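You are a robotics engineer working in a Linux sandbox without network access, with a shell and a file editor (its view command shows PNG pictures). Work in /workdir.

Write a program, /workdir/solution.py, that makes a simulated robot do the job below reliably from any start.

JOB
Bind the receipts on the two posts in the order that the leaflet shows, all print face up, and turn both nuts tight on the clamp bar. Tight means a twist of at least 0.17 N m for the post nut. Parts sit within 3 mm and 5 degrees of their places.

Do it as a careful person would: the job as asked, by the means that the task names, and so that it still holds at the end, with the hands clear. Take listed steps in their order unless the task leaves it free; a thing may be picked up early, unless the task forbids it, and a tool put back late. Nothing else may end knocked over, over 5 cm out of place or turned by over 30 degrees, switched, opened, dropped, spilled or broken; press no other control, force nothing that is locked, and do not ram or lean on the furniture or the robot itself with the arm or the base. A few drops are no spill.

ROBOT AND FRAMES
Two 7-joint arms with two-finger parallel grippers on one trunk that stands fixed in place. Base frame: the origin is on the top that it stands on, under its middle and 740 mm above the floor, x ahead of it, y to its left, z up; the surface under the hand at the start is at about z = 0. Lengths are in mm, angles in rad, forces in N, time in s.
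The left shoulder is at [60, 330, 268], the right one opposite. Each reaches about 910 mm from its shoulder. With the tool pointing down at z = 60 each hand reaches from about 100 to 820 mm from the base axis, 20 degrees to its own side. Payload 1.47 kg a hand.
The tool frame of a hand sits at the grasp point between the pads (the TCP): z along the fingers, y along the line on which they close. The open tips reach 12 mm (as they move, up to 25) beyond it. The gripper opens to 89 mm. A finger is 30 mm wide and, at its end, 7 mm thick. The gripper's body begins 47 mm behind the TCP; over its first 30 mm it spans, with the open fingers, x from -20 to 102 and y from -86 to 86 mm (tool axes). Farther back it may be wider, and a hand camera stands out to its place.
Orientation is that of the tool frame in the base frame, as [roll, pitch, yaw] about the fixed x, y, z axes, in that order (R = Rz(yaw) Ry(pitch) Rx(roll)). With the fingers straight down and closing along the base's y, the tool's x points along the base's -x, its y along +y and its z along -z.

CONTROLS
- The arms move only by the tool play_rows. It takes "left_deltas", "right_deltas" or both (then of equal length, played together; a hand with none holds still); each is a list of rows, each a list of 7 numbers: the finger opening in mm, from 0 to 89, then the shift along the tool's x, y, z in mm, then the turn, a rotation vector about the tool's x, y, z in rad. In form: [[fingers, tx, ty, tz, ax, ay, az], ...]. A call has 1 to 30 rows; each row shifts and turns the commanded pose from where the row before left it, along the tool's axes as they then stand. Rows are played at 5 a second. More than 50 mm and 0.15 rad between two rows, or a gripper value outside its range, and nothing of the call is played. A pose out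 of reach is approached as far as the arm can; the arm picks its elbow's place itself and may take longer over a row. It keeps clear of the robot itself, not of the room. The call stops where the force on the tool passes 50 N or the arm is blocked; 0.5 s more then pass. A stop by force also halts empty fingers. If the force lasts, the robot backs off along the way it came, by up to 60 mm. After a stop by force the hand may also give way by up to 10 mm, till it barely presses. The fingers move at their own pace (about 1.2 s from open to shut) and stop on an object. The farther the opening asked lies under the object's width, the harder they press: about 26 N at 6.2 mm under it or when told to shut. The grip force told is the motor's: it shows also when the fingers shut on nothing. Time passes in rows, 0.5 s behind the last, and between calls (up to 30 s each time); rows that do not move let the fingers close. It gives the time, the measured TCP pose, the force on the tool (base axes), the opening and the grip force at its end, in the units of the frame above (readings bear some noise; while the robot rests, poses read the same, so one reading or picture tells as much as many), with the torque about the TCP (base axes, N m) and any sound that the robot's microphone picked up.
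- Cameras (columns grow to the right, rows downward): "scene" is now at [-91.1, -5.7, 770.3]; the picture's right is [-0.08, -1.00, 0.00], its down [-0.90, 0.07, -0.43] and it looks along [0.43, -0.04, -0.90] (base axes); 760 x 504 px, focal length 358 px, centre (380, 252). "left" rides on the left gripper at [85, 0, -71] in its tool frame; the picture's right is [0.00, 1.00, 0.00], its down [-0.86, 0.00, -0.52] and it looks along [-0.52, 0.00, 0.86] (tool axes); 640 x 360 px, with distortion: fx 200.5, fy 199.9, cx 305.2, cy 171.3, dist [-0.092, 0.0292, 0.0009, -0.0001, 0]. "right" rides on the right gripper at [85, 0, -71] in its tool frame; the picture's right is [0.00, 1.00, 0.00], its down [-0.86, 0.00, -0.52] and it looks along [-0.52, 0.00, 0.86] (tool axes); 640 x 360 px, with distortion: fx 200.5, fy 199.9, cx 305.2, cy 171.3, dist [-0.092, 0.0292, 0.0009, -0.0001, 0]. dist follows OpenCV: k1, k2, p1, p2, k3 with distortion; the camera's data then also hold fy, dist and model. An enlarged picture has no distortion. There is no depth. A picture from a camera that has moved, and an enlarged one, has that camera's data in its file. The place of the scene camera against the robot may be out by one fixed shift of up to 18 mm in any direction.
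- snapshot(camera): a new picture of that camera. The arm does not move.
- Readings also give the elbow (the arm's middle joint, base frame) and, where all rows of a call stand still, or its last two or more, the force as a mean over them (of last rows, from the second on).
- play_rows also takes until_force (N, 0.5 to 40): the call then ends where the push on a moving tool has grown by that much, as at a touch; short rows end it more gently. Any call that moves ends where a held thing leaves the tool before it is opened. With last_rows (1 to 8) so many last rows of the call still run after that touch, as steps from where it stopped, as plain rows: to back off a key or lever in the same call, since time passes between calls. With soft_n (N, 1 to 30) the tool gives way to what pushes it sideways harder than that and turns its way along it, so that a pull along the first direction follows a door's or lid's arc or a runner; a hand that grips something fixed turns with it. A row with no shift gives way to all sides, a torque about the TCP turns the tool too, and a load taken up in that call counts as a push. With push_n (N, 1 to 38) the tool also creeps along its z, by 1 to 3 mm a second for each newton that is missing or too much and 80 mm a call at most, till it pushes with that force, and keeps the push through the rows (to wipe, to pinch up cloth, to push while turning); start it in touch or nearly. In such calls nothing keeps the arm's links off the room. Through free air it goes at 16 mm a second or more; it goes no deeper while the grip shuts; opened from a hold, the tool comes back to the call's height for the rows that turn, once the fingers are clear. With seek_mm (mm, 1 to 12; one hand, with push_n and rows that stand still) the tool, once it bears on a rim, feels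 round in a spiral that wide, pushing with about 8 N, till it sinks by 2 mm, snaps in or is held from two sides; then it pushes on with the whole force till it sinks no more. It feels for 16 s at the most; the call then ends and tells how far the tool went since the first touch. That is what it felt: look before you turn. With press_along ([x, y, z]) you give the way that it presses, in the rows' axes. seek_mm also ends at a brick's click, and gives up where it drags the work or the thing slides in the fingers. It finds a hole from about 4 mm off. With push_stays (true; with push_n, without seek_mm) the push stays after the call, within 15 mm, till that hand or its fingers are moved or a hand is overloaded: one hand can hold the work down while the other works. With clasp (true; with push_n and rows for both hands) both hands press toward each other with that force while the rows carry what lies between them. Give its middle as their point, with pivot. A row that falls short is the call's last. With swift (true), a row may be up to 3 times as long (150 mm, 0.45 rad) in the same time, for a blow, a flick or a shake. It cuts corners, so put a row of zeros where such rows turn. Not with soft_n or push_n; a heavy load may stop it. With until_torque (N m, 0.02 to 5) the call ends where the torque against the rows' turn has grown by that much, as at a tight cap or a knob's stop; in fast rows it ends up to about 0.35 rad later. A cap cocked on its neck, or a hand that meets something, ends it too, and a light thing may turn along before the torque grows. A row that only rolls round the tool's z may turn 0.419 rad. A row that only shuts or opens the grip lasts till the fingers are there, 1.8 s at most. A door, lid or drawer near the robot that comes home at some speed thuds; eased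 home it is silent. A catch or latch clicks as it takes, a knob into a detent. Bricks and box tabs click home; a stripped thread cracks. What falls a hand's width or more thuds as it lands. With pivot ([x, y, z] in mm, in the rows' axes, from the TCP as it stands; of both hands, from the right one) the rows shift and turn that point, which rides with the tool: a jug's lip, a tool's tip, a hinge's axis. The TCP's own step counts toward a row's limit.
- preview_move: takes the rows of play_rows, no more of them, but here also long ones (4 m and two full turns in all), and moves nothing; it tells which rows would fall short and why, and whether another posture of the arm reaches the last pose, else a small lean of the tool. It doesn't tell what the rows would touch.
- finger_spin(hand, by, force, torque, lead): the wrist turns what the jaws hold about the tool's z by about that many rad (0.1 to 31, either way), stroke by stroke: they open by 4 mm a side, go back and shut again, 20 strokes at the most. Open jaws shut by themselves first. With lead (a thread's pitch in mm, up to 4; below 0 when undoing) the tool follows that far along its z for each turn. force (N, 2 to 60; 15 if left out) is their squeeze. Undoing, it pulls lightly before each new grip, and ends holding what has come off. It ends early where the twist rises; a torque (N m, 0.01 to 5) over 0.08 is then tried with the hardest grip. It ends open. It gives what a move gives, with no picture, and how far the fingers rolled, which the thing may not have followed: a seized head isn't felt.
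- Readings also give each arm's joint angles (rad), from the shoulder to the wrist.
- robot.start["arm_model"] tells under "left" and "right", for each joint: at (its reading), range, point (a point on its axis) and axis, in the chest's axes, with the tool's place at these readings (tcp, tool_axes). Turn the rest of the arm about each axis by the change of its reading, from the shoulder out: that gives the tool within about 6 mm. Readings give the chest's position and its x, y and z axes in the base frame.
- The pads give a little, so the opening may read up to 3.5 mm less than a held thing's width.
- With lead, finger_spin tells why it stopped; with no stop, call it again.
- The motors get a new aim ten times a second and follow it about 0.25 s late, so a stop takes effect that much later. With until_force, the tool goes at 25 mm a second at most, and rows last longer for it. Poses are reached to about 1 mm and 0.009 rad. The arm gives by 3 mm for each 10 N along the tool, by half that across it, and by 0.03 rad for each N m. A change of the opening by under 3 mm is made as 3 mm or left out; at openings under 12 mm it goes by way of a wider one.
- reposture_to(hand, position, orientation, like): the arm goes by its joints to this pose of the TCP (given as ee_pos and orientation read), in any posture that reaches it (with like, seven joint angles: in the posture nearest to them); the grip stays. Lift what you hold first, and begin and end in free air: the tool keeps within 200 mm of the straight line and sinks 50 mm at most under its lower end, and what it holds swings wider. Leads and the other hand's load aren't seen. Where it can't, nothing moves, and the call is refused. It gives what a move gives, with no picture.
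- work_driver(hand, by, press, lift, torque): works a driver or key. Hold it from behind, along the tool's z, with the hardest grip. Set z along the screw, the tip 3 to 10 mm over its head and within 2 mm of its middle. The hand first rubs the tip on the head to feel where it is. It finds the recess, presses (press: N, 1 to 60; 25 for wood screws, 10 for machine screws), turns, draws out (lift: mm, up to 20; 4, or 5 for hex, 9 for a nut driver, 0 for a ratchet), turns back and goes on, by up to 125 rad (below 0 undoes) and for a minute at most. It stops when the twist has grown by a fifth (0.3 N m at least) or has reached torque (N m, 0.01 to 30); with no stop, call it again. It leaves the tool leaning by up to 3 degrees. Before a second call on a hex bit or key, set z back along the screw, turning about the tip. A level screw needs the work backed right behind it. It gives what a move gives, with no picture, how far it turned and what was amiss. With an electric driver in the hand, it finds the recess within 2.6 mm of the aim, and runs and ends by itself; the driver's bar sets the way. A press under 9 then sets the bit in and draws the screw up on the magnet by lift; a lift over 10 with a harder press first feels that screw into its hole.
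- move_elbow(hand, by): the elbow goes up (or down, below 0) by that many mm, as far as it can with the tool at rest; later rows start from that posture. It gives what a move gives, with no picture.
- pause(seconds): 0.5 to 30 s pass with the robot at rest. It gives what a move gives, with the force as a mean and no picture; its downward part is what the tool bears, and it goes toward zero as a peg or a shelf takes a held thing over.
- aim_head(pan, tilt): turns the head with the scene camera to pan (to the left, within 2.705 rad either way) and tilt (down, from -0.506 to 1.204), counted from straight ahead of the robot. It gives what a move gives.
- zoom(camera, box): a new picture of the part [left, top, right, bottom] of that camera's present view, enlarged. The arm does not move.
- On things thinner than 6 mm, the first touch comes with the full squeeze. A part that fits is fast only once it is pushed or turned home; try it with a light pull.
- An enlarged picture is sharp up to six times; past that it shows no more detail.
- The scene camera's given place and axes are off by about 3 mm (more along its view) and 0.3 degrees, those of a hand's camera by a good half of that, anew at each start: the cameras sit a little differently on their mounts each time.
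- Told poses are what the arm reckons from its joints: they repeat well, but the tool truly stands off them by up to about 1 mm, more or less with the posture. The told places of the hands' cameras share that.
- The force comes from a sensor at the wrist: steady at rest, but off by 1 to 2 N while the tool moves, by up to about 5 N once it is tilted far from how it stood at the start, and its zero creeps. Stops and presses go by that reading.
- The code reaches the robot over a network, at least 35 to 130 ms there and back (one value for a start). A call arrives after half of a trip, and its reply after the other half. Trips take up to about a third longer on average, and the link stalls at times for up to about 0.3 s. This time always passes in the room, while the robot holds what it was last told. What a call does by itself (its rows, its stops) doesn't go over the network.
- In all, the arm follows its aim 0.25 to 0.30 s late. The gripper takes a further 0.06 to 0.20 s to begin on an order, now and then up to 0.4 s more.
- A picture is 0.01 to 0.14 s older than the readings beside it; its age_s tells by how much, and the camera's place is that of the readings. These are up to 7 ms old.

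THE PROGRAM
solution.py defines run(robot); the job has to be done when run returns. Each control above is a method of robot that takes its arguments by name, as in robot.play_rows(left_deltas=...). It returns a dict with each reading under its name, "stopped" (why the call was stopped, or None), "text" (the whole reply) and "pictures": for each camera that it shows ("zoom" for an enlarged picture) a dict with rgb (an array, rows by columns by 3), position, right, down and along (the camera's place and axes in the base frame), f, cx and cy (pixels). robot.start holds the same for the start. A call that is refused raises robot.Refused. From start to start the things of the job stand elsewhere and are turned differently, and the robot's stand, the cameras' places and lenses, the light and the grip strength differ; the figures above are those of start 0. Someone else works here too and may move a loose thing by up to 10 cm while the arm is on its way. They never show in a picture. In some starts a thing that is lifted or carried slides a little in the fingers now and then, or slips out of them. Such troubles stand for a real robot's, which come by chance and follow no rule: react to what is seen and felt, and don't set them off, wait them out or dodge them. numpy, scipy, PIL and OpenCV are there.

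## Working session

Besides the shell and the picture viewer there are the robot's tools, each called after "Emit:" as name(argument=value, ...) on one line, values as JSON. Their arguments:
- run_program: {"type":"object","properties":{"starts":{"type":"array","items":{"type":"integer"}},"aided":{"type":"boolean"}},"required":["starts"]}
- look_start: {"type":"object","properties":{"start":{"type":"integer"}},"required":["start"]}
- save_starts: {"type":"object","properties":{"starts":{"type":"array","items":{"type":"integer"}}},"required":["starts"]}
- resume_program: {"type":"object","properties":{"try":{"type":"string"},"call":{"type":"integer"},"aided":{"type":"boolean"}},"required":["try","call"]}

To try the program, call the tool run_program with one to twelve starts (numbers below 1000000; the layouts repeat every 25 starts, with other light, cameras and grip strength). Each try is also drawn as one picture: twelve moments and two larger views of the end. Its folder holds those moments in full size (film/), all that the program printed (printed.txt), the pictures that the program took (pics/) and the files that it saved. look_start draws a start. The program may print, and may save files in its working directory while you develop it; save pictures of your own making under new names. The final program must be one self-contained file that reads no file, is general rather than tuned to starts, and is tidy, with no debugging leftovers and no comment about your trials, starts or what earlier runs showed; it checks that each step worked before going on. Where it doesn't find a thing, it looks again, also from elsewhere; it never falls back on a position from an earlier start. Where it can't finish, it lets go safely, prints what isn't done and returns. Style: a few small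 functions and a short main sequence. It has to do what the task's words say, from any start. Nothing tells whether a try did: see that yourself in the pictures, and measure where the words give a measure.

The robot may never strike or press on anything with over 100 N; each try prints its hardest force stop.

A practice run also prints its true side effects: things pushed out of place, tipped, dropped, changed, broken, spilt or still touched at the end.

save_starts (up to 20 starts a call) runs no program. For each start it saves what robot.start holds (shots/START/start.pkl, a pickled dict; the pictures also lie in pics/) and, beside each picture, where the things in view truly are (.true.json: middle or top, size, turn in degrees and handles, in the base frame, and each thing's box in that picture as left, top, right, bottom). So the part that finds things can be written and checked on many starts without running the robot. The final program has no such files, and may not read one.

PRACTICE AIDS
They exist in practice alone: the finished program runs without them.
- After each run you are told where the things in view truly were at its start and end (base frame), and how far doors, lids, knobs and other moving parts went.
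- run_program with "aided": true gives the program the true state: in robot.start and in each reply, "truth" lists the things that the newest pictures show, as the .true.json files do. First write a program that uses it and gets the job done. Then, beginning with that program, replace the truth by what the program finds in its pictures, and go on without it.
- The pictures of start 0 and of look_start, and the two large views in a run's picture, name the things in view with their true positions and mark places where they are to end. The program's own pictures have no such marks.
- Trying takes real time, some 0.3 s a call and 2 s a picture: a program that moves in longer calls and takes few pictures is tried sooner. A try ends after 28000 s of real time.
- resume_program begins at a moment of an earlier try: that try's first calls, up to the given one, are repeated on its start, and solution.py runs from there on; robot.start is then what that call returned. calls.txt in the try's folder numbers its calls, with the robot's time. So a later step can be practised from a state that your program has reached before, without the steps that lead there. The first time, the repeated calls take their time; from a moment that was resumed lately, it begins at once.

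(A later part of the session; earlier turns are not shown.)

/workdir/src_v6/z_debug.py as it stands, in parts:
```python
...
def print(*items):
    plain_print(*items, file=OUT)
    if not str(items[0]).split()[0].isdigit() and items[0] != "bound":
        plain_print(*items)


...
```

Emit:
run_program(starts=[201,206,208,211,213,216,219,222,223,224,202,212])

```text
start 201: the program ran to its end; ended at 1060 s after 830 calls; force stops 0; side effects: none; picture: runs/051_start201/film.png
truly, at the start (base frame, mm): binder back middle [351.0, -122.0, 44.0], turned -85.0 degrees; receipt wad middle [388.0, 88.0, 6.0], turned -100.0 degrees; tab divider middle [279.0, -296.0, 13.0], turned -94.0 degrees; receipt wad middle [159.0, 152.0, 6.0], turned -178.0 degrees; tab divider middle [449.0, -306.0, 13.0], turned -94.0 degrees; receipt wad middle [484.0, 111.0, 6.0], turned -87.0 degrees; tab divider middle [194.0, -290.0, 13.0], turned -94.0 degrees; receipt wad middle [295.0, 155.0, 6.0], turned -100.0 degrees; tab divider middle [364.0, -301.0, 13.0], turned -94.0 degrees; binder cover middle [370.0, 40.0, 14.0], turned -19.0 degrees; clamp bar middle [221.0, -28.0, 5.0], turned -37.0 degrees; post nut middle [198.0, 71.0, 8.0], turned 76.0 degrees; post nut middle [258.0, -115.0, 8.0], turned -63.0 degrees; leaflet middle [627.0, -107.0, 133.0], turned -90.0 degrees; cover rest middle [475.0, -90.0, 6.0], turned -90.0 degrees; divider rest middle [322.0, -291.0, 6.0], turned -94.0 degrees
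truly, at the end (base frame, mm): binder back middle [336.0, -117.0, 44.0], turned -79.0 degrees; receipt wad middle [335.0, -111.0, 15.0], turned -79.0 degrees; tab divider middle [336.0, -118.0, 21.0], turned -78.0 degrees; receipt wad middle [335.0, -112.0, 28.0], turned -78.0 degrees; tab divider middle [337.0, -118.0, 35.0], turned -79.0 degrees; receipt wad middle [335.0, -112.0, 42.0], turned -78.0 degrees; tab divider middle [336.0, -118.0, 48.0], turned -78.0 degrees; receipt wad middle [335.0, -111.0, 55.0], turned -79.0 degrees; tab divider middle [336.0, -118.0, 62.0], turned -79.0 degrees; binder cover middle [334.0, -111.0, 64.0], turned -79.0 degrees; clamp bar middle [349.0, -108.0, 70.0], turned -79.0 degrees; post nut middle [358.0, -147.0, 82.0], turned -118.0 degrees; post nut middle [342.0, -69.0, 82.0], turned 83.0 degrees; ribbon cassette middle [230.0, 430.0, 16.0], turned -90.0 degrees; printer body middle [330.0, 570.0, 34.0], turned -90.0 degrees; print head middle [305.0, 405.0, 6.0], turned -90.0 degrees
Done: the receipts are bound and both nuts are tight.
end: robot time 1060, calls 830, cpu 77

start 206: the program ran to its end; ended at 1186 s after 902 calls; force stops 0; side effects: none; picture: runs/051_start206/film.png
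truly, at the start (base frame, mm): binder back middle [302.0, -19.0, 44.0], turned 94.0 degrees; receipt wad middle [388.0, 203.0, 6.0], turned -85.0 degrees; tab divider middle [261.0, -278.0, 13.0], turned -97.0 degrees; receipt wad middle [149.0, -61.0, 6.0], turned -76.0 degrees; tab divider middle [430.0, -299.0, 13.0], turned -97.0 degrees; receipt wad middle [481.0, 145.0, 6.0], turned -89.0 degrees; tab divider middle [177.0, -268.0, 13.0], turned -97.0 degrees; receipt wad middle [210.0, 131.0, 6.0], turned -83.0 degrees; tab divider middle [346.0, -288.0, 13.0], turned -97.0 degrees; binder cover middle [250.0, -290.0, 15.0], turned -85.0 degrees; clamp bar middle [385.0, 45.0, 5.0], turned -104.0 degrees; post nut middle [264.0, 265.0, 8.0], turned 116.0 degrees; post nut middle [85.0, 119.0, 8.0], turned -162.0 degrees; leaflet middle [625.0, -51.0, 133.0], turned -91.0 degrees; cover rest middle [475.0, -40.0, 6.0], turned -90.0 degrees; divider rest middle [305.0, -276.0, 6.0], turned -97.0 degrees
truly, at the end (base frame, mm): binder back middle [299.0, -20.0, 44.0], turned 90.0 degrees; receipt wad middle [299.0, -25.0, 15.0], turned 91.0 degrees; tab divider middle [298.0, -18.0, 22.0], turned 91.0 degrees; receipt wad middle [300.0, -25.0, 28.0], turned 91.0 degrees; tab divider middle [299.0, -18.0, 35.0], turned 91.0 degrees; receipt wad middle [299.0, -26.0, 42.0], turned 90.0 degrees; tab divider middle [299.0, -19.0, 48.0], turned 90.0 degrees; receipt wad middle [299.0, -26.0, 55.0], turned 90.0 degrees; tab divider middle [299.0, -19.0, 62.0], turned 90.0 degrees; binder cover middle [300.0, -26.0, 64.0], turned 91.0 degrees; clamp bar middle [284.0, -26.0, 70.0], turned -89.0 degrees; post nut middle [284.0, -66.0, 82.0], turned -134.0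 degrees; post nut middle [283.0, 14.0, 82.0], turned -29.0 degrees; ribbon cassette middle [230.0, 480.0, 16.0], turned -90.0 degrees; print head middle [305.0, 455.0, 6.0], turned -90.0 degrees; printer body middle [330.0, 620.0, 34.0], turned -90.0 degrees
Setback: the cover does not lie in its seat
Setback: the cover does not lie in its seat
Done: the receipts are bound and both nuts are tight.
end: robot time 1186, calls 902, cpu 100

start 208: the program ran to its end; ended at 1266 s after 944 calls; force stops 0; side effects: none; picture: runs/051_start208/film.png
truly, at the start (base frame, mm): binder back middle [240.0, -14.0, 44.0], turned 38.0 degrees; receipt wad middle [342.0, 233.0, 6.0], turned -92.0 degrees; tab divider middle [261.0, -208.0, 13.0], turned -90.0 degrees; receipt wad middle [226.0, 169.0, 6.0], turned -171.0 degrees; tab divider middle [431.0, -209.0, 13.0], turned -90.0 degrees; receipt wad middle [427.0, 210.0, 6.0], turned -89.0 degrees; tab divider middle [176.0, -208.0, 13.0], turned -90.0 degrees; receipt wad middle [84.0, 197.0, 6.0], turned 106.0 degrees; tab divider middle [346.0, -209.0, 13.0], turned -90.0 degrees; binder cover middle [385.0, -98.0, 14.0], turned 78.0 degrees; clamp bar middle [318.0, 101.0, 5.0], turned 5.0 degrees; post nut middle [118.0, -22.0, 8.0], turned -91.0 degrees; post nut middle [23.0, -134.0, 8.0], turned -2.0 degrees; leaflet middle [582.0, -2.0, 133.0], turned -92.0 degrees; cover rest middle [425.0, 10.0, 6.0], turned -90.0 degrees; divider rest middle [304.0, -201.0, 6.0], turned -90.0 degrees
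truly, at the end (base frame, mm): binder back middle [238.0, -26.0, 44.0], turned 43.0 degrees; receipt wad middle [233.0, -29.0, 15.0], turned 43.0 degrees; tab divider middle [238.0, -24.0, 21.0], turned 43.0 degrees; receipt wad middle [233.0, -30.0, 28.0], turned 43.0 degrees; tab divider middle [239.0, -25.0, 35.0], turned 43.0 degrees; receipt wad middle [232.0, -30.0, 42.0], turned 43.0 degrees; tab divider middle [238.0, -24.0, 48.0], turned 43.0 degrees; receipt wad middle [234.0, -30.0, 55.0], turned 43.0 degrees; tab divider middle [238.0, -26.0, 62.0], turned 43.0 degrees; binder cover middle [233.0, -31.0, 64.0], turned 43.0 degrees; clamp bar middle [223.0, -20.0, 70.0], turned -137.0 degrees; post nut middle [252.0, 9.0, 82.0], turned 175.0 degrees; post nut middle [193.0, -46.0, 82.0], turned 118.0 degrees; ribbon cassette middle [180.0, 530.0, 16.0], turned -90.0 degrees; print head middle [255.0, 505.0, 6.0], turned -90.0 degrees; roll hood middle [365.0, 490.0, 25.0], turned -90.0 degrees
Setback: the pink wad does not lie in its seat
Setback: the cover does not lie in its seat
Setback: the nut does not lie in its seat
Setback: the nut does not lie in its seat
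Done: the receipts are bound and both nuts are tight.
end: robot time 1266, calls 944, cpu 89

start 211: the program ran to its end; ended at 1263 s after 959 calls; force stops 0; side effects: none; picture: runs/051_start211/film.png
truly, at the start (base frame, mm): binder back middle [292.0, -57.0, 44.0], turned -91.0 degrees; receipt wad middle [392.0, 160.0, 6.0], turned -88.0 degrees; tab divider middle [305.0, -244.0, 13.0], turned -95.0 degrees; receipt wad middle [177.0, 135.0, 6.0], turned -60.0 degrees; tab divider middle [474.0, -257.0, 13.0], turned -95.0 degrees; receipt wad middle [479.0, 150.0, 6.0], turned -93.0 degrees; tab divider middle [220.0, -237.0, 13.0], turned -95.0 degrees; receipt wad middle [307.0, 160.0, 6.0], turned -91.0 degrees; tab divider middle [390.0, -251.0, 13.0], turned -95.0 degrees; binder cover middle [353.0, 118.0, 14.0], turned -58.0 degrees; clamp bar middle [180.0, -37.0, 5.0], turned -108.0 degrees; post nut middle [401.0, -12.0, 8.0], turned 25.0 degrees; post nut middle [217.0, -358.0, 8.0], turned -160.0 degrees; divider rest middle [348.0, -240.0, 6.0], turned -95.0 degrees; cover rest middle [475.0, -40.0, 6.0], turned -90.0 degrees; leaflet middle [629.0, -40.0, 133.0], turned -90.0 degrees
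truly, at the end (base frame, mm): binder back middle [292.0, -54.0, 44.0], turned -91.0 degrees; receipt wad middle [292.0, -49.0, 15.0], turned -91.0 degrees; tab divider middle [292.0, -55.0, 21.0], turned -90.0 degrees; receipt wad middle [292.0, -48.0, 28.0], turned -90.0 degrees; tab divider middle [292.0, -55.0, 35.0], turned -91.0 degrees; receipt wad middle [293.0, -48.0, 42.0], turned -90.0 degrees; tab divider middle [293.0, -54.0, 48.0], turned -90.0 degrees; receipt wad middle [293.0, -48.0, 55.0], turned -90.0 degrees; tab divider middle [292.0, -55.0, 62.0], turned -90.0 degrees; binder cover middle [293.0, -48.0, 64.0], turned -90.0 degrees; clamp bar middle [307.0, -49.0, 70.0], turned -90.0 degrees; post nut middle [308.0, -8.0, 82.0], turned -168.0 degrees; post nut middle [308.0, -88.0, 82.0], turned 50.0 degrees; ribbon cassette middle [230.0, 480.0, 16.0], turned -90.0 degrees; thumb nut middle [230.0, 395.0, 8.0], turned -90.0 degrees; print head middle [305.0, 455.0, 6.0], turned -90.0 degrees
Setback: the cover slipped out
Setback: the cover slipped out
Setback: the cover slipped out
Setback: the right hand was stopped on its way
Done: the receipts are bound and both nuts are tight.
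end: robot time 1263, calls 959, cpu 113

start 213: the program ran to its end; ended at 1181 s after 890 calls; force stops 0; side effects: none; picture: runs/051_start213/film.png
truly, at the start (base frame, mm): binder back middle [306.0, 44.0, 44.0], turned 84.0 degrees; receipt wad middle [351.0, 216.0, 6.0], turned -91.0 degrees; tab divider middle [253.0, -237.0, 13.0], turned -85.0 degrees; receipt wad middle [7.0, 147.0, 6.0], turned 15.0 degrees; tab divider middle [422.0, -223.0, 13.0], turned -85.0 degrees; receipt wad middle [425.0, 191.0, 6.0], turned -89.0 degrees; tab divider middle [168.0, -244.0, 13.0], turned -85.0 degrees; receipt wad middle [189.0, 221.0, 6.0], turned -121.0 degrees; tab divider middle [338.0, -230.0, 13.0], turned -85.0 degrees; binder cover middle [203.0, -202.0, 15.0], turned -79.0 degrees; clamp bar middle [63.0, -123.0, 5.0], turned -139.0 degrees; post nut middle [98.0, 1.0, 8.0], turned -113.0 degrees; post nut middle [218.0, 60.0, 8.0], turned 13.0 degrees; leaflet middle [581.0, -4.0, 133.0], turned -91.0 degrees; cover rest middle [425.0, 10.0, 6.0], turned -90.0 degrees; divider rest middle [295.0, -227.0, 6.0], turned -85.0 degrees
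truly, at the end (base frame, mm): binder back middle [308.0, 43.0, 44.0], turned 76.0 degrees; receipt wad middle [306.0, 38.0, 15.0], turned 76.0 degrees; tab divider middle [308.0, 44.0, 22.0], turned 75.0 degrees; receipt wad middle [307.0, 37.0, 28.0], turned 76.0 degrees; tab divider middle [309.0, 44.0, 35.0], turned 76.0 degrees; receipt wad middle [307.0, 37.0, 42.0], turned 76.0 degrees; tab divider middle [307.0, 43.0, 48.0], turned 76.0 degrees; receipt wad middle [306.0, 36.0, 55.0], turned 75.0 degrees; tab divider middle [308.0, 44.0, 62.0], turned 76.0 degrees; binder cover middle [306.0, 37.0, 64.0], turned 76.0 degrees; clamp bar middle [292.0, 40.0, 70.0], turned -104.0 degrees; post nut middle [301.0, 80.0, 82.0], turned 29.0 degrees; post nut middle [281.0, 2.0, 82.0], turned -146.0 degrees; print head middle [255.0, 505.0, 6.0], turned -90.0 degrees; roll hood middle [365.0, 490.0, 25.0], turned -90.0 degrees; printer body middle [280.0, 670.0, 34.0], turned -90.0 degrees
Done: the receipts are bound and both nuts are tight.
end: robot time 1181, calls 888, cpu 79

start 216: the program ran to its end; ended at 1278 s after 965 calls; force stops 0; side effects: none; picture: runs/051_start216/film.png
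truly, at the start (base frame, mm): binder back middle [305.0, 31.0, 44.0], turned 83.0 degrees; receipt wad middle [345.0, 228.0, 6.0], turned -94.0 degrees; tab divider middle [251.0, -177.0, 13.0], turned -96.0 degrees; receipt wad middle [112.0, 136.0, 6.0], turned -92.0 degrees; tab divider middle [420.0, -196.0, 13.0], turned -96.0 degrees; receipt wad middle [425.0, 200.0, 6.0], turned -87.0 degrees; tab divider middle [166.0, -168.0, 13.0], turned -96.0 degrees; receipt wad middle [239.0, 233.0, 6.0], turned -85.0 degrees; tab divider middle [335.0, -187.0, 13.0], turned -96.0 degrees; binder cover middle [426.0, -260.0, 15.0], turned -167.0 degrees; clamp bar middle [204.0, 21.0, 5.0], turned -112.0 degrees; post nut middle [111.0, 6.0, 8.0], turned -43.0 degrees; post nut middle [90.0, -186.0, 8.0], turned 60.0 degrees; leaflet middle [579.0, 10.0, 133.0], turned -90.0 degrees; divider rest middle [294.0, -175.0, 6.0], turned -96.0 degrees; cover rest middle [425.0, 10.0, 6.0], turned -90.0 degrees
truly, at the end (base frame, mm): binder back middle [301.0, 38.0, 44.0], turned 80.0 degrees; receipt wad middle [300.0, 32.0, 15.0], turned 80.0 degrees; tab divider middle [301.0, 39.0, 21.0], turned 80.0 degrees; receipt wad middle [300.0, 33.0, 28.0], turned 80.0 degrees; tab divider middle [301.0, 39.0, 35.0], turned 80.0 degrees; receipt wad middle [300.0, 32.0, 42.0], turned 80.0 degrees; tab divider middle [301.0, 39.0, 48.0], turned 80.0 degrees; receipt wad middle [300.0, 31.0, 55.0], turned 80.0 degrees; tab divider middle [301.0, 39.0, 62.0], turned 80.0 degrees; binder cover middle [300.0, 32.0, 64.0], turned 80.0 degrees; clamp bar middle [285.0, 34.0, 70.0], turned -100.0 degrees; post nut middle [292.0, 74.0, 82.0], turned 144.0 degrees; post nut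 middle [277.0, -4.0, 82.0], turned 14.0 degrees; ribbon cassette middle [180.0, 530.0, 16.0], turned -90.0 degrees; print head middle [255.0, 505.0, 6.0], turned -90.0 degrees; thumb nut middle [180.0, 445.0, 8.0], turned -90.0 degrees
Setback: the clamp bar does not lie in its seat
Setback: the nut had to be put right first
Done: the receipts are bound and both nuts are tight.
end: robot time 1278, calls 965, cpu 120

start 219: the program ran to its end; ended at 1372 s after 1024 calls; force stops 0; side effects: none; picture: runs/051_start219/film.png
truly, at the start (base frame, mm): binder back middle [274.0, -62.0, 44.0], turned -64.0 degrees; receipt wad middle [404.0, 151.0, 6.0], turned -92.0 degrees; tab divider middle [307.0, -302.0, 13.0], turned -90.0 degrees; receipt wad middle [81.0, 128.0, 6.0], turned 62.0 degrees; tab divider middle [477.0, -302.0, 13.0], turned -90.0 degrees; receipt wad middle [482.0, 89.0, 6.0], turned -88.0 degrees; tab divider middle [222.0, -302.0, 13.0], turned -90.0 degrees; receipt wad middle [253.0, 115.0, 6.0], turned -79.0 degrees; tab divider middle [392.0, -302.0, 13.0], turned -90.0 degrees; binder cover middle [427.0, -293.0, 15.0], turned -16.0 degrees; clamp bar middle [101.0, -36.0, 5.0], turned -88.0 degrees; post nut middle [154.0, -231.0, 8.0], turned -143.0 degrees; post nut middle [159.0, -57.0, 8.0], turned -51.0 degrees; leaflet middle [629.0, -73.0, 133.0], turned -90.0 degrees; cover rest middle [475.0, -90.0, 6.0], turned -90.0 degrees; divider rest middle [350.0, -295.0, 6.0], turned -90.0 degrees
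truly, at the end (base frame, mm): binder back middle [267.0, -62.0, 44.0], turned -63.0 degrees; receipt wad middle [264.0, -58.0, 15.0], turned -63.0 degrees; tab divider middle [267.0, -63.0, 22.0], turned -63.0 degrees; receipt wad middle [264.0, -57.0, 28.0], turned -63.0 degrees; tab divider middle [268.0, -64.0, 35.0], turned -63.0 degrees; receipt wad middle [264.0, -58.0, 42.0], turned -63.0 degrees; tab divider middle [268.0, -64.0, 48.0], turned -63.0 degrees; receipt wad middle [264.0, -57.0, 55.0], turned -63.0 degrees; tab divider middle [267.0, -63.0, 62.0], turned -63.0 degrees; binder cover middle [264.0, -57.0, 64.0], turned -63.0 degrees; clamp bar middle [277.0, -50.0, 70.0], turned -63.0 degrees; post nut middle [260.0, -14.0, 82.0], turned -11.0 degrees; post nut middle [296.0, -86.0, 82.0], turned 73.0 degrees; ribbon cassette middle [230.0, 430.0, 16.0], turned -90.0 degrees; printer body middle [330.0, 570.0, 34.0], turned -90.0 degrees; print head middle [305.0, 405.0, 6.0], turned -90.0 degrees
Setback: the clamp bar does not lie in its seat
Setback: the clamp bar does not lie in its seat
Setback: the clamp bar had to be put right first
Setback: the nut had to be put right first
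Done: the receipts are bound and both nuts are tight.
end: robot time 1372, calls 1024, cpu 150

start 222: the program ran to its end; ended at 1456 s after 1106 calls; force stops 0; side effects: none; picture: runs/051_start222/film.png
truly, at the start (base frame, mm): binder back middle [294.0, 33.0, 44.0], turned 101.0 degrees; receipt wad middle [340.0, 201.0, 6.0], turned -83.0 degrees; tab divider middle [239.0, -218.0, 13.0], turned -95.0 degrees; receipt wad middle [104.0, 147.0, 6.0], turned 115.0 degrees; tab divider middle [409.0, -232.0, 13.0], turned -95.0 degrees; receipt wad middle [434.0, 202.0, 6.0], turned -97.0 degrees; tab divider middle [155.0, -210.0, 13.0], turned -95.0 degrees; receipt wad middle [224.0, 252.0, 6.0], turned -86.0 degrees; tab divider middle [324.0, -225.0, 13.0], turned -95.0 degrees; binder cover middle [325.0, -290.0, 15.0], turned -145.0 degrees; clamp bar middle [365.0, -95.0, 5.0], turned 19.0 degrees; post nut middle [260.0, 157.0, 8.0], turned -85.0 degrees; post nut middle [83.0, -73.0, 8.0], turned 52.0 degrees; leaflet middle [584.0, 22.0, 133.0], turned -90.0 degrees; cover rest middle [425.0, 10.0, 6.0], turned -90.0 degrees; label carton middle [632.0, 295.0, 55.0], turned -92.0 degrees
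truly, at the end (base frame, mm): binder back middle [287.0, 34.0, 44.0], turned 95.0 degrees; receipt wad middle [287.0, 28.0, 15.0], turned 95.0 degrees; tab divider middle [286.0, 35.0, 21.0], turned 95.0 degrees; receipt wad middle [287.0, 27.0, 28.0], turned 95.0 degrees; tab divider middle [286.0, 36.0, 35.0], turned 95.0 degrees; receipt wad middle [287.0, 28.0, 42.0], turned 95.0 degrees; tab divider middle [287.0, 35.0, 48.0], turned 95.0 degrees; receipt wad middle [287.0, 28.0, 55.0], turned 95.0 degrees; tab divider middle [286.0, 35.0, 62.0], turned 95.0 degrees; binder cover middle [288.0, 28.0, 64.0], turned 95.0 degrees; clamp bar middle [272.0, 27.0, 70.0], turned 95.0 degrees; post nut middle [275.0, -13.0, 82.0], turned 34.0 degrees; post nut middle [268.0, 66.0, 82.0], turned 166.0 degrees; print head middle [255.0, 505.0, 6.0], turned -90.0 degrees; roll hood middle [365.0, 490.0, 25.0], turned -90.0 degrees; printer body middle [280.0, 670.0, 34.0], turned -90.0 degrees
Setback: the white wad does not lie in its seat
Setback: the red divider is not in the hand as it should be
Setback: the left hand was stopped on its way
Setback: the red divider had to be put right first
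Setback: the red divider had to be put right first
Setback: the right hand was stopped on its way
Setback: the pink wad does not lie in its seat
Done: the receipts are bound and both nuts are tight.
end: robot time 1456, calls 1106, cpu 133

start 223: the program ran to its end; ended at 1258 s after 1022 calls; force stops 1, the hardest at 53 N; side effects: none; picture: runs/051_start223/film.png
truly, at the start (base frame, mm): binder back middle [325.0, -19.0, 44.0], turned -88.0 degrees; receipt wad middle [314.0, 166.0, 6.0], turned -34.0 degrees; tab divider middle [307.0, -209.0, 13.0], turned -92.0 degrees; receipt wad middle [139.0, -16.0, 6.0], turned 153.0 degrees; tab divider middle [477.0, -214.0, 13.0], turned -92.0 degrees; receipt wad middle [459.0, 128.0, 6.0], turned -69.0 degrees; tab divider middle [222.0, -207.0, 13.0], turned -92.0 degrees; receipt wad middle [110.0, 207.0, 6.0], turned -2.0 degrees; tab divider middle [392.0, -212.0, 13.0], turned -92.0 degrees; binder cover middle [149.0, -32.0, 14.0], turned -154.0 degrees; clamp bar middle [395.0, -57.0, 5.0], turned -83.0 degrees; post nut middle [136.0, 78.0, 8.0], turned -143.0 degrees; post nut middle [153.0, -223.0, 8.0], turned -179.0 degrees; cover rest middle [475.0, -40.0, 6.0], turned -90.0 degrees; leaflet middle [629.0, -40.0, 133.0], turned -90.0 degrees; divider rest middle [350.0, -203.0, 6.0], turned -92.0 degrees
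truly, at the end (base frame, mm): binder back middle [325.0, -17.0, 44.0], turned -86.0 degrees; receipt wad middle [324.0, -11.0, 15.0], turned -86.0 degrees; tab divider middle [325.0, -18.0, 22.0], turned -86.0 degrees; receipt wad middle [324.0, -11.0, 28.0], turned -86.0 degrees; tab divider middle [325.0, -18.0, 35.0], turned -86.0 degrees; receipt wad middle [325.0, -11.0, 42.0], turned -86.0 degrees; tab divider middle [326.0, -18.0, 48.0], turned -85.0 degrees; receipt wad middle [325.0, -11.0, 55.0], turned -85.0 degrees; tab divider middle [325.0, -17.0, 62.0], turned -86.0 degrees; binder cover middle [325.0, -11.0, 64.0], turned -85.0 degrees; clamp bar middle [340.0, -9.0, 70.0], turned -86.0 degrees; post nut middle [343.0, -50.0, 82.0], turned 5.0 degrees; post nut middle [338.0, 30.0, 82.0], turned 50.0 degrees; ribbon cassette middle [230.0, 480.0, 16.0], turned -90.0 degrees; thumb nut middle [230.0, 395.0, 8.0], turned -90.0 degrees; print head middle [305.0, 455.0, 6.0], turned -90.0 degrees
Setback: the nut had to be put right first
Done: the receipts are bound and both nuts are tight.
end: robot time 1258, calls 1022, cpu 126

start 224: the program ran to its end; ended at 1259 s after 954 calls; force stops 0; side effects: none; picture: runs/051_start224/film.png
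truly, at the start (base frame, mm): binder back middle [334.0, -267.0, 44.0], turned 0.0 degrees; receipt wad middle [382.0, -25.0, 6.0], turned -93.0 degrees; tab divider middle [267.0, -475.0, 13.0], turned -93.0 degrees; receipt wad middle [227.0, -72.0, 6.0], turned -104.0 degrees; tab divider middle [437.0, -484.0, 13.0], turned -93.0 degrees; receipt wad middle [483.0, -85.0, 6.0], turned -95.0 degrees; receipt wad middle [96.0, -169.0, 6.0], turned 147.0 degrees; tab divider middle [352.0, -480.0, 13.0], turned -93.0 degrees; binder cover middle [376.0, -453.0, 15.0], turned -139.0 degrees; clamp bar middle [395.0, -372.0, 9.0], turned -176.0 degrees; post nut middle [317.0, -160.0, 8.0], turned 167.0 degrees; post nut middle [378.0, -150.0, 8.0], turned 33.0 degrees; divider rest middle [310.0, -471.0, 6.0], turned -93.0 degrees; rubber band carton middle [532.0, 90.0, 13.0], turned -93.0 degrees; index tab carton middle [598.0, 50.0, 20.0], turned -86.0 degrees; label carton middle [682.0, 45.0, 55.0], turned -92.0 degrees
truly, at the end (base frame, mm): binder back middle [337.0, -267.0, 44.0], turned -8.0 degrees; receipt wad middle [331.0, -267.0, 15.0], turned -8.0 degrees; tab divider middle [338.0, -268.0, 21.0], turned -8.0 degrees; receipt wad middle [332.0, -267.0, 28.0], turned -8.0 degrees; tab divider middle [338.0, -268.0, 35.0], turned -7.0 degrees; receipt wad middle [332.0, -267.0, 42.0], turned -8.0 degrees; tab divider middle [339.0, -267.0, 48.0], turned -8.0 degrees; receipt wad middle [332.0, -267.0, 55.0], turned -8.0 degrees; tab divider middle [337.0, -267.0, 62.0], turned -8.0 degrees; binder cover middle [331.0, -267.0, 64.0], turned -7.0 degrees; clamp bar middle [334.0, -251.0, 70.0], turned 172.0 degrees; post nut middle [293.0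, -246.0, 82.0], turned -20.0 degrees; post nut middle [373.0, -256.0, 82.0], turned -177.0 degrees; platen roller middle [240.0, 590.0, 19.0], turned -90.0 degrees; roller rest middle [240.0, 590.0, 11.0], turned -90.0 degrees; divider rest middle [310.0, -471.0, 6.0], turned -93.0 degrees
Setback: the yellow wad slipped out
Setback: the blue wad does not lie in its seat
Setback: the purple divider does not lie in its seat
Setback: the clamp bar slipped out
Done: the receipts are bound and both nuts are tight.
end: robot time 1259, calls 954, cpu 97

start 202: the program ran to its end; ended at 1102 s after 883 calls; force stops 0; side effects: none; picture: runs/051_start202/film.png
truly, at the start (base frame, mm): binder back middle [305.0, -153.0, 44.0], turned -82.0 degrees; receipt wad middle [364.0, 18.0, 6.0], turned -95.0 degrees; tab divider middle [273.0, -384.0, 13.0], turned -93.0 degrees; receipt wad middle [117.0, 149.0, 6.0], turned -175.0 degrees; tab divider middle [442.0, -393.0, 13.0], turned -93.0 degrees; receipt wad middle [458.0, 101.0, 6.0], turned -86.0 degrees; tab divider middle [188.0, -380.0, 13.0], turned -93.0 degrees; receipt wad middle [279.0, 28.0, 6.0], turned -98.0 degrees; tab divider middle [358.0, -388.0, 13.0], turned -93.0 degrees; binder cover middle [303.0, 16.0, 14.0], turned -82.0 degrees; clamp bar middle [93.0, -146.0, 5.0], turned -149.0 degrees; post nut middle [214.0, -111.0, 8.0], turned -170.0 degrees; post nut middle [171.0, 21.0, 8.0], turned -59.0 degrees; divider rest middle [316.0, -379.0, 6.0], turned -93.0 degrees; cover rest middle [475.0, -140.0, 6.0], turned -90.0 degrees; leaflet middle [629.0, -140.0, 133.0], turned -90.0 degrees
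truly, at the end (base frame, mm): binder back middle [299.0, -147.0, 44.0], turned -74.0 degrees; receipt wad middle [297.0, -142.0, 15.0], turned -75.0 degrees; tab divider middle [298.0, -149.0, 21.0], turned -74.0 degrees; receipt wad middle [296.0, -141.0, 28.0], turned -74.0 degrees; tab divider middle [299.0, -148.0, 35.0], turned -74.0 degrees; receipt wad middle [296.0, -142.0, 42.0], turned -74.0 degrees; tab divider middle [298.0, -148.0, 48.0], turned -74.0 degrees; receipt wad middle [297.0, -142.0, 55.0], turned -74.0 degrees; tab divider middle [298.0, -148.0, 62.0], turned -74.0 degrees; binder cover middle [296.0, -142.0, 64.0], turned -74.0 degrees; clamp bar middle [312.0, -138.0, 70.0], turned 106.0 degrees; post nut middle [301.0, -99.0, 82.0], turned -139.0 degrees; post nut middle [323.0, -176.0, 82.0], turned 162.0 degrees; printer body middle [330.0, 520.0, 34.0], turned -90.0 degrees; ribbon cassette middle [230.0, 380.0, 16.0], turned -90.0 degrees; platen roller middle [239.0, 690.0, 19.0], turned -90.0 degrees
Setback: the white wad does not lie in its seat
Done: the receipts are bound and both nuts are tight.
end: robot time 1102, calls 883, cpu 88

start 212: the program ran to its end; ended at 1422 s after 1251 calls; force stops 0; side effects: none; picture: runs/051_start212/film.png
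truly, at the start (base frame, mm): binder back middle [317.0, -342.0, 44.0], turned -85.0 degrees; receipt wad middle [390.0, -122.0, 6.0], turned -92.0 degrees; tab divider middle [169.0, -552.0, 13.0], turned -111.0 degrees; receipt wad middle [111.0, -149.0, 6.0], turned 86.0 degrees; tab divider middle [328.0, -613.0, 13.0], turned -111.0 degrees; receipt wad middle [473.0, -134.0, 6.0], turned 88.0 degrees; tab divider middle [90.0, -521.0, 13.0], turned -111.0 degrees; receipt wad middle [231.0, -105.0, 6.0], turned -61.0 degrees; tab divider middle [248.0, -582.0, 13.0], turned -111.0 degrees; binder cover middle [161.0, -476.0, 15.0], turned -26.0 degrees; clamp bar middle [401.0, -309.0, 5.0], turned -88.0 degrees; post nut middle [155.0, -330.0, 8.0], turned 178.0 degrees; post nut middle [225.0, -309.0, 8.0], turned 95.0 degrees; rubber band carton middle [532.0, -10.0, 13.0], turned -93.0 degrees; roll hood middle [415.0, 140.0, 25.0], turned -90.0 degrees; index tab carton middle [598.0, -50.0, 20.0], turned -86.0 degrees
truly, at the end (base frame, mm): binder back middle [347.0, 14.0, 44.0], turned -13.0 degrees; receipt wad middle [341.0, 15.0, 15.0], turned -12.0 degrees; tab divider middle [348.0, 14.0, 21.0], turned -12.0 degrees; receipt wad middle [341.0, 15.0, 28.0], turned -12.0 degrees; tab divider middle [347.0, 13.0, 35.0], turned -13.0 degrees; receipt wad middle [342.0, 15.0, 42.0], turned -13.0 degrees; tab divider middle [349.0, 13.0, 48.0], turned -13.0 degrees; receipt wad middle [341.0, 15.0, 55.0], turned -13.0 degrees; tab divider middle [349.0, 13.0, 62.0], turned -13.0 degrees; binder cover middle [342.0, 14.0, 64.0], turned -13.0 degrees; clamp bar middle [345.0, 29.0, 70.0], turned 167.0 degrees; post nut middle [384.0, 21.0,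 82.0], turned -74.0 degrees; post nut middle [306.0, 39.0, 82.0], turned -109.0 degrees; platen roller middle [239.0, 490.0, 19.0], turned -90.0 degrees; divider rest middle [211.0, -561.0, 6.0], turned -111.0 degrees; roller rest middle [240.0, 490.0, 11.0], turned -90.0 degrees
Setback: the nut had to be put right first
Done: the receipts are bound and both nuts are tight.
end: robot time 1422, calls 1251, cpu 176
```

```bash
cd /workdir && python dev/s.py '051_*'
```

```text
051_start201 <lean0.25l> |cov |whi |red L42 P-0 |yel |gre L28 P28 S-4 |pin <lean0.45r> |ora |blu |pur <lean0.25r> |cov |cla(MISS#443 s-0.6 w12) |cla |nut |nut |nut T5.3/0.31 |nut T5.1/0.37 |nut 
   Done: the receipts are bound and both nuts are tight.
   T0.4/0.34 
   end: robot time 1060, calls 830, cpu 77
051_start202 <lean0.25l> |cov |whi 
   Setback: the white wad does not lie in its seat  (after #78)
   |red [!#152 reach] |yel |gre |pin <lean0.45r> |ora |blu |pur <lean0.25l> |cov L4 P1 |cla |nut |nut L8 P7 S-0 |nut T5.1/0.33 |nut T4.9/0.32 |nut 
   Done: the receipts are bound and both nuts are tight.
   T0.4/0.22 
   end: robot time 1102, calls 883, cpu 88
051_start206 <lean0.25r> |cov |whi |red L42 P42 S-3 |yel L46 P46 S-1 |gre |pin <lean0.25l> |ora |blu(MISS#321 s10.1 w65) |blu |pur <lean0.25r> |cov 
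   Setback: the cover does not lie in its seat  (after #447)
   <lean0.25r> |cov 
   Setback: the cover does not lie in its seat  (after #505)
   |cla L4 P4 S1 |nut |nut |nut T4.7/0.38 |nut T4.7/0.36 |nut 
   Done: the receipts are bound and both nuts are tight.
   T0.8/0.35 
   end: robot time 1186, calls 902, cpu 100
051_start208 <lean0.25r> |cov |whi |red L42 P42 S1 |yel L46 P46 S-1 |gre L5 |pin L32 P0 
   Setback: the pink wad does not lie in its seat  (after #255)
   [!#274 reach] <lean0.25r> |ora L17 P17 S-2 <lean0.45r> |blu |pur <lean0.25l> |cov 
   Setback: the cover does not lie in its seat  (after #464)
   |cla [!#540 reach] |nut 
   Setback: the nut does not lie in its seat  (after #643)
   |nut 
   Setback: the nut does not lie in its seat  (after #676)
   |nut |nut |nut T3.9/0.26 |nut T5.1/0.24 |nut 
   Done: the receipts are bound and both nuts are tight.
   T0.4/0.27 
   end: robot time 1266, calls 944, cpu 89
051_start211 <lean0.25l> |cov 
   Setback: the cover slipped out  (after #23)
   <lean0.25l> |cov 
   Setback: the cover slipped out  (after #44)
   <lean0.25l> |cov 
   Setback: the cover slipped out  (after #65)
   <lean0.25l> |cov |whi |red E5 E0 L41 P41 S-3 |yel L46 P45 S-5 |gre |pin |ora |blu |pur 
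   Setback: the right hand was stopped on its way  (after #428)
   <lean0.25r> |pur <lean0.25l> |cov |cla L3 P0 |nut |nut |nut T5.5/0.37 |nut T5.5/0.26 |nut 
   Done: the receipts are bound and both nuts are tight.
   T1.6/0.32 
   end: robot time 1263, calls 959, cpu 113
051_start212 |bin(MISS#21 s-1.0 w70) <lean0.25r> |cov |whi |red |yel L46 P46 S-2 |gre L28 P28 S-2 |pin |ora E5 E1 L15 P15 S-2 |blu |pur <lean0.25r> |cov |cla L3 P3 S-1 |nut <lean0.70r> [!#758 reach] |nut(MISS#758 s12.6 w35) <lean0.70r> [!#844 reach] |nut(MISS#844 s12.0 w35) <lean0.85r> |nut 
   Setback: the nut had to be put right first  (after #984)
   |nut |nut T5.1/0.24 |nut T5.3/0.23 |nut 
   Done: the receipts are bound and both nuts are tight.
   T1.4/0.31 
   end: robot time 1422, calls 1251, cpu 176
051_start213 <lean0.25r> |cov |whi |red E4 E4 |yel |gre |pin <lean0.25r> |ora <lean0.25r> |blu L18 P14 S-1 |pur <lean0.25r> |cov |cla |nut |nut |nut T5.7/0.27 |nut T6.3/0.23 |nut 
   Done: the receipts are bound and both nuts are tight.
   T0.8/0.30 
   end: robot time 1181, calls 888, cpu 79
051_start216 <lean0.25r> |cov |whi |red |yel |gre |pin |ora |blu |pur L2 P1 <lean0.25r> |cov |cla 
   Setback: the clamp bar does not lie in its seat  (after #485)
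   <lean0.25r> |nut 
   Setback: the nut had to be put right first  (after #576)
   |nut |nut |nut T7.7/0.33 |nut T7.8/0.29 |nut 
   Done: the receipts are bound and both nuts are tight.
   T1.4/0.30 
   end: robot time 1278, calls 965, cpu 120
051_start219 <lean0.25r> |cov |whi L60 P-1 |red [!#136 reach] |yel |gre |pin |ora |blu |pur <lean0.25r> |cov |cla 
   Setback: the clamp bar does not lie in its seat  (after #490)
   |cla L4 P4 S3 P3 S2 
   Setback: the clamp bar does not lie in its seat  (after #526)
   <lean0.25r> [!#580 reach] 
   Setback: the clamp bar had to be put right first  (after #580)
   <lean0.25l> |nut 
   Setback: the nut had to be put right first  (after #675)
   |nut |nut L6 P0 |nut T5.3/0.22 |nut T5.1/0.32 |nut 
   Done: the receipts are bound and both nuts are tight.
   T0.4/0.27 
   end: robot time 1372, calls 1024, cpu 150
051_start222 <lean0.25r> |cov |whi 
   Setback: the white wad does not lie in its seat  (after #78)
   |red 
   Setback: the red divider is not in the hand as it should be  (after #120)
   <lean0.25l> |red 
   Setback: the left hand was stopped on its way  (after #167)
   <lean0.25l> |red 
   Setback: the red divider had to be put right first  (after #215)
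   <lean0.85l> |red 
   Setback: the red divider had to be put right first  (after #258)
   <lean0.25l> |red |yel L45 P1 |gre 
   Setback: the right hand was stopped on its way  (after #386)
   <lean0.25r> |gre |pin L32 P31 S-2 
   Setback: the pink wad does not lie in its seat  (after #495)
   |pin <lean0.25r> |ora |blu |pur <lean0.25r> |cov L4 P1 |cla |nut |nut |nut T5.1/0.27 |nut T5.3/0.26 |nut 
   Done: the receipts are bound and both nuts are tight.
   T0.4/0.30 
   end: robot time 1456, calls 1106, cpu 133
051_start223 <lean0.25r> |cov |whi |red L41 P-0 |yel |gre L28 P-0 |pin |ora L15 P1 <lean0.45l> |blu |pur E5 E5 <lean0.25l> [!#428 STOP] |cov |cla L21 P5 S1 <lean0.25r> |nut 
   Setback: the nut had to be put right first  (after #617)
   |nut |nut |nut T6.5/0.24 |nut T5.3/0.27 |nut 
   Done: the receipts are bound and both nuts are tight.
   T1.0/0.27 
   end: robot time 1258, calls 1022, cpu 126
051_start224 <lean0.25r> |cov |whi |red |yel 
   Setback: the yellow wad slipped out  (after #142)
   |yel L47 P46 S-1 |gre |pin L32 P32 S-1 <lean0.25r> |ora [!#347 reach] <lean0.25r> |blu L19 P18 S-1 
   Setback: the blue wad does not lie in its seat  (after #396)
   |pur 
   Setback: the purple divider does not lie in its seat  (after #448)
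   <lean0.25r> |pur(MISS#466 s-3.1 w48) <lean0.25r> |pur(MISS#476 s-3.0 w48) <lean0.25r> |pur <lean0.25l> |cov |cla(MISS#557 s-0.2 w9) 
   Setback: the clamp bar slipped out  (after #558)
   |cla L3 P0 |nut |nut |nut T5.3/0.33 |nut T5.5/0.27 |nut 
   Done: the receipts are bound and both nuts are tight.
   T0.4/0.26 
   end: robot time 1259, calls 954, cpu 97
```

View /workdir/runs/051_start222/film.png

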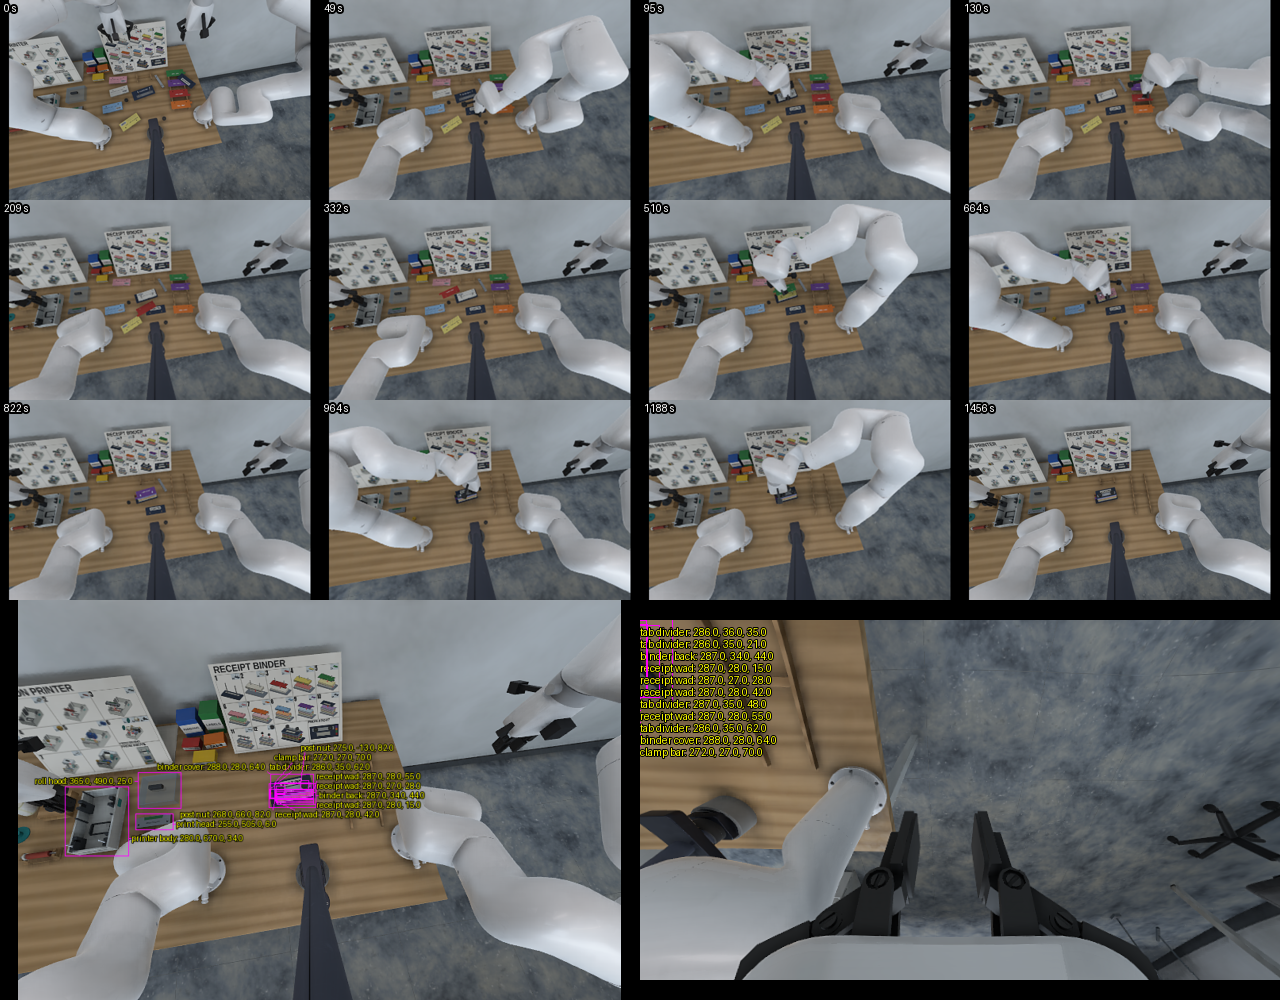

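```bash
cd /workdir && cat > dev/tw.py <<'EOF'
import sys,re,glob
for d in sorted(glob.glob('/workdir/runs/'+sys.argv[1])):
    print(d.split('/')[-1]);cur=[]
    for l in open(d+'/notes.txt'):
        if ' turn [' in l: cur.append(float(l.split('twist ')[1].split()[0]))
        elif cur and ' ! ' not in l: print('   ',' '.join('%.0f'%(100*c) for c in cur));cur=[]
EOF
python dev/tw.py '051_*'
```

```text
051_start201
    1 0 3 6 6 5 8 9 6 5 4 7 11 12 13 14 15 16 14 14 16 14 16 15 14 44 31
    0 -4 -2 1 -1 1 5 5 4 4 4 4 4 7 9 7 8 11 10 14 10 11 12 19 42 37
    31 34
051_start202
    2 1 3 2 4 6 7 10 10 5 5 6 11 6 9 13 11 8 11 12 13 14 22 6 12 33
    1 3 2 1 -2 6 4 4 5 11 8 9 10 8 9 10 7 -2 8 5 12 11 13 33 32
    34 22
051_start206
    2 7 10 4 3 5 7 4 7 5 0 7 9 8 0 10 9 7 6 7 11 12 31 38
    0 3 6 -1 5 4 1 -2 5 3 5 7 6 6 6 7 8 9 10 7 8 10 42 36
    23 8 15 35
051_start208
    3 2 7 3 10 11 5 10 13 13 13 16 13 15 14 13 19 18 23 26
    1 3 3 -3 -5 8 0 0 5 6 0 -2 4 9 12 8 4 17 11 19 13 16 15 17 34 24
    41 27
051_start211
    3 2 5 1 6 1 5 5 5 8 9 8 7 -2 10 11 13 8 11 4 14 12 12 36 18 11 -7 37
    -1 2 2 3 3 6 6 5 5 6 7 5 10 9 10 9 3 7 6 9 11 13 13 11 12 16 40 26
    18 7 -1 36 20 2 -5 32
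051_start212
    3 6 8 7 7 5 4 7 9 9 11 11 11 9 3 7 8 11 12 12 9 28 20 13 3 24
    4 5 6 7 6 7 13 6 5 11 4 7 7 7 9 6 6 15 11 8 9 17 15 2 -2 32 23
    2 -6 24 20 7 -3 31
051_start213
    2 -5 0 4 2 4 2 6 7 -1 8 10 8 11 12 11 10 11 12 10 12 12 12 14 27 16 3 -5 27
    -3 -1 1 5 4 9 8 8 5 4 -1 8 9 9 8 11 14 6 9 8 18 15 15 13 2 12 21 14 0 21 31 23
    16 1 25 30
051_start216
    7 6 1 -1 9 4 5 10 12 5 10 14 14 10 14 15 15 13 16 15 13 11 6 17 16 14 12 5 12 21 19 13 -7 17 23 13 10 -2 33
    -2 2 -2 2 3 5 3 2 4 2 7 7 6 6 11 7 9 6 0 7 8 9 11 14 10 12 9 5 3 -1 13 13 13 9 0 20 22 15 -4 29
    -4 -6 27 19 5 0 30
051_start219
    3 7 7 8 9 6 7 12 11 3 11 11 10 14 8 11 10 14 11 13 15 9 1 2 13 40 22
    2 2 1 2 5 1 -1 5 2 5 8 3 6 6 6 -1 8 -4 7 9 11 8 11 12 23 32
    39 27
051_start222
    -3 4 4 4 6 6 5 8 5 8 12 7 -1 6 15 12 14 11 15 14 18 17 16 20 37 27
    1 3 4 5 6 5 6 5 3 5 5 6 6 8 12 9 7 12 10 11 10 11 -1 10 9 40 26
    31 30
051_start223
    -1 1 1 3 4 3 6 7 4 7 5 7 6 6 10 7 0 -6 3 9 7 5 3 1 9 19 4 0 23 15 4 -2 24
    0 5 4 -2 4 5 3 5 6 3 5 4 5 6 6 5 9 7 7 7 8 8 35 18 10 -3 27
    32 19 9 -4 27
051_start224
    -4 4 4 3 4 5 5 10 7 10 8 11 12 12 13 14 8 -1 11 16 14 19 16 20 17 23 33
    1 3 -4 1 2 3 -1 3 5 6 7 6 8 8 11 13 12 5 10 12 15 14 14 35 19 9 -3 27
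    33 26
```

```bash
cd /workdir && grep -il "crack" runs/051_*/notes.txt runs/051_*/printed.txt; cat dev/n.py; for a in "202 70 90" "222 70 90" "208 248 280"; do set -- $a; echo "== $1"; python dev/n.py 051_start$1 $2 $3 200; done
```

```text
"""n.py RUN from to [width]: notes between two call numbers"""
import sys,re
on=False;a,b=int(sys.argv[2]),int(sys.argv[3]);w=int(sys.argv[4]) if len(sys.argv)>4 else 170
for l in open('/workdir/runs/%s/notes.txt'%sys.argv[1]):
    m=re.match(r' *(\d+) #(\d+) ',l)
    if m: on=a<=int(m[2])<=b
    l=l.rstrip().replace('the force on the tool changed by as much as was asked','TOUCH').replace('stopped in row','row').replace(' (left hand)','').replace(' (right hand)','')
    l=re.sub(r'; the c.*?(\[.*\])$',r' \1',l)
    if on and ' spots ' not in l: print(l[:w])
== 202
  87 #71 sink [0.31 0.12 0.15 0.28 0.15 0.45 0.33 0.7  0.25 0.42]
  87 #71 lower: left 0.28
  92 #76 examine white wad flat 0.92 [304.4 -148.2 20.5 y-81.8 t1.3] [] 19
  92 #77 posts [0.92 0.97] 0.92 [302.8 -154.3 8.8 y-81.5 t0.0] 20
  92 #78 examine white wad flat 0.92 [292.9 -148.4 2.6 y-82.0 t0.0] [] 21
  92 #78 on posts white wad [-1.3 -8.9 -18.2 y-0.4 t0.0]
Setback: the white wad does not lie in its seat
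  99 #82 survey binder back 22
  99 #83 examine binder back flat 0.50 None ['0.29 [353.5 154.4 -7.3 y23.1 t4.4]'] 23
  99 #84 examine binder back flat 0.50 None ['0.22 [316.3 -165.9 -3.5 y-82.0 t0.1]'] 24
  99 #85 examine binder back flat 0.50 None ['0.33 [352.8 154.2 -5.8 y23.1 t4.3]'] 25
  99 #86 survey binder back 26
  99 #87 examine binder back flat 0.50 None ['0.33 [354.5 154.9 -9.1 y23.1 t4.3]'] 27
  99 #88 examine binder back flat 0.50 None ['0.24 [316.3 -165.9 -3.5 y-82.0 t0.1]'] 28
  99 #89 examine binder back flat 0.50 None ['0.34 [354.7 155.0 -9.0 y23.1 t4.4]'] 29
== 222
  95 #71 sink [0.67 0.45 0.35 0.46 0.57 0.25 0.56 0.52 0.25 0.06]
  95 #71 lower: left 0.16
 100 #76 examine white wad flat 1.00 [295.2 28.4 20.8 y100.9 t0.1] [] 19
 100 #77 posts [0.69 0.83] 0.70 [292.0 33.2 9.6 y101.3 t0.0] 20
 100 #78 examine white wad flat 0.90 [284.4 26.8 3.9 y-79.1 t0.0] [] 21
 100 #78 on posts white wad [1.2 8.7 -17.7 y179.6 t0.0]
Setback: the white wad does not lie in its seat
 107 #82 survey binder back 22
 107 #83 examine binder back flat 0.50 None ['0.50 [293.5 30.9 4.1 y101.0 t6.9]'] 23
 107 #84 examine binder back flat 0.50 None ['0.45 [293.1 30.9 2.3 y101.1 t0.6]'] 24
 107 #85 examine binder back flat 0.50 None ['0.11 [183.7 -33.5 6.0 y91.5 t5.7]'] 25
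 107 #86 examine binder back flat 0.50 None ['0.23 [-51.8 3.2 8.4 y-3.5 t2.4]'] 26
 107 #87 survey binder back 27
 107 #88 examine binder back flat 0.50 None ['0.50 [293.5 30.9 4.2 y101.0 t7.0]'] 28
 107 #89 examine binder back flat 0.50 None ['0.44 [293.1 30.9 2.1 y101.1 t0.1]'] 29
 107 #90 examine binder back flat 0.50 None ['0.10 [183.4 -33.6 6.9 y91.4 t5.5]'] 30
== 208
 309 #248 pushed: left 0.41
 313 #253 examine pink wad flat 0.96 [235.6 -21.0 48.2 y39.2 t0.0] [] 78
 313 #254 posts [1.   0.54] 0.54 [241.3 -16.6 8.8 y39.3 t0.0] 79
 313 #255 examine pink wad flat 0.94 [235.6 -20.8 47.9 y-140.8 t0.1] [] 80
 313 #255 on posts pink wad [-1.1 0.4 0.1 y179.9 t0.1]
Setback: the pink wad does not lie in its seat
 321 #259 survey green divider 81
 321 #260 survey green divider 82
 325 #262 resync [0.5 -1.3 -1.6 y-0.0 t0.2]
 325 #263 examine pink wad flat 0.99 [235.2 -20.6 47.3 y39.9 t0.1] [] 83
 325 #264 posts [1. 1.] 1.00 [240.5 -16.1 10.0 y39.9 t0.0] 84
 325 #265 examine pink wad flat 0.99 [235.0 -20.3 47.1 y39.9 t0.0] [] 85
 325 #265 on posts pink wad [-0.9 0.3 -1.9 y-0.0 t0.1]
 331 #268 survey orange divider 86
 331 #269 examine orange divider flat 0.69 [180.8 -197.8 1.5 y-90.4 t0.1] [] 87
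 331 #271 choose left [0 0 0] 1.38
 337 #273 examine orange divider flat 1.00 [175.8 -200.7 13.4 y-90.5 t0.0] [] 88
 339 #274   ! left [178.7 -198.5 150.0 y-90.4 t0.1] w 64.60 F [-0.1, -0.2, 0.4]  ['left hand out of reach, approached as far as the arm can: row 1 (row 1: the arm would meet the other arm; short by 4.
 347 #280 choose right [  0.   -25.     0.25] 1.81
```

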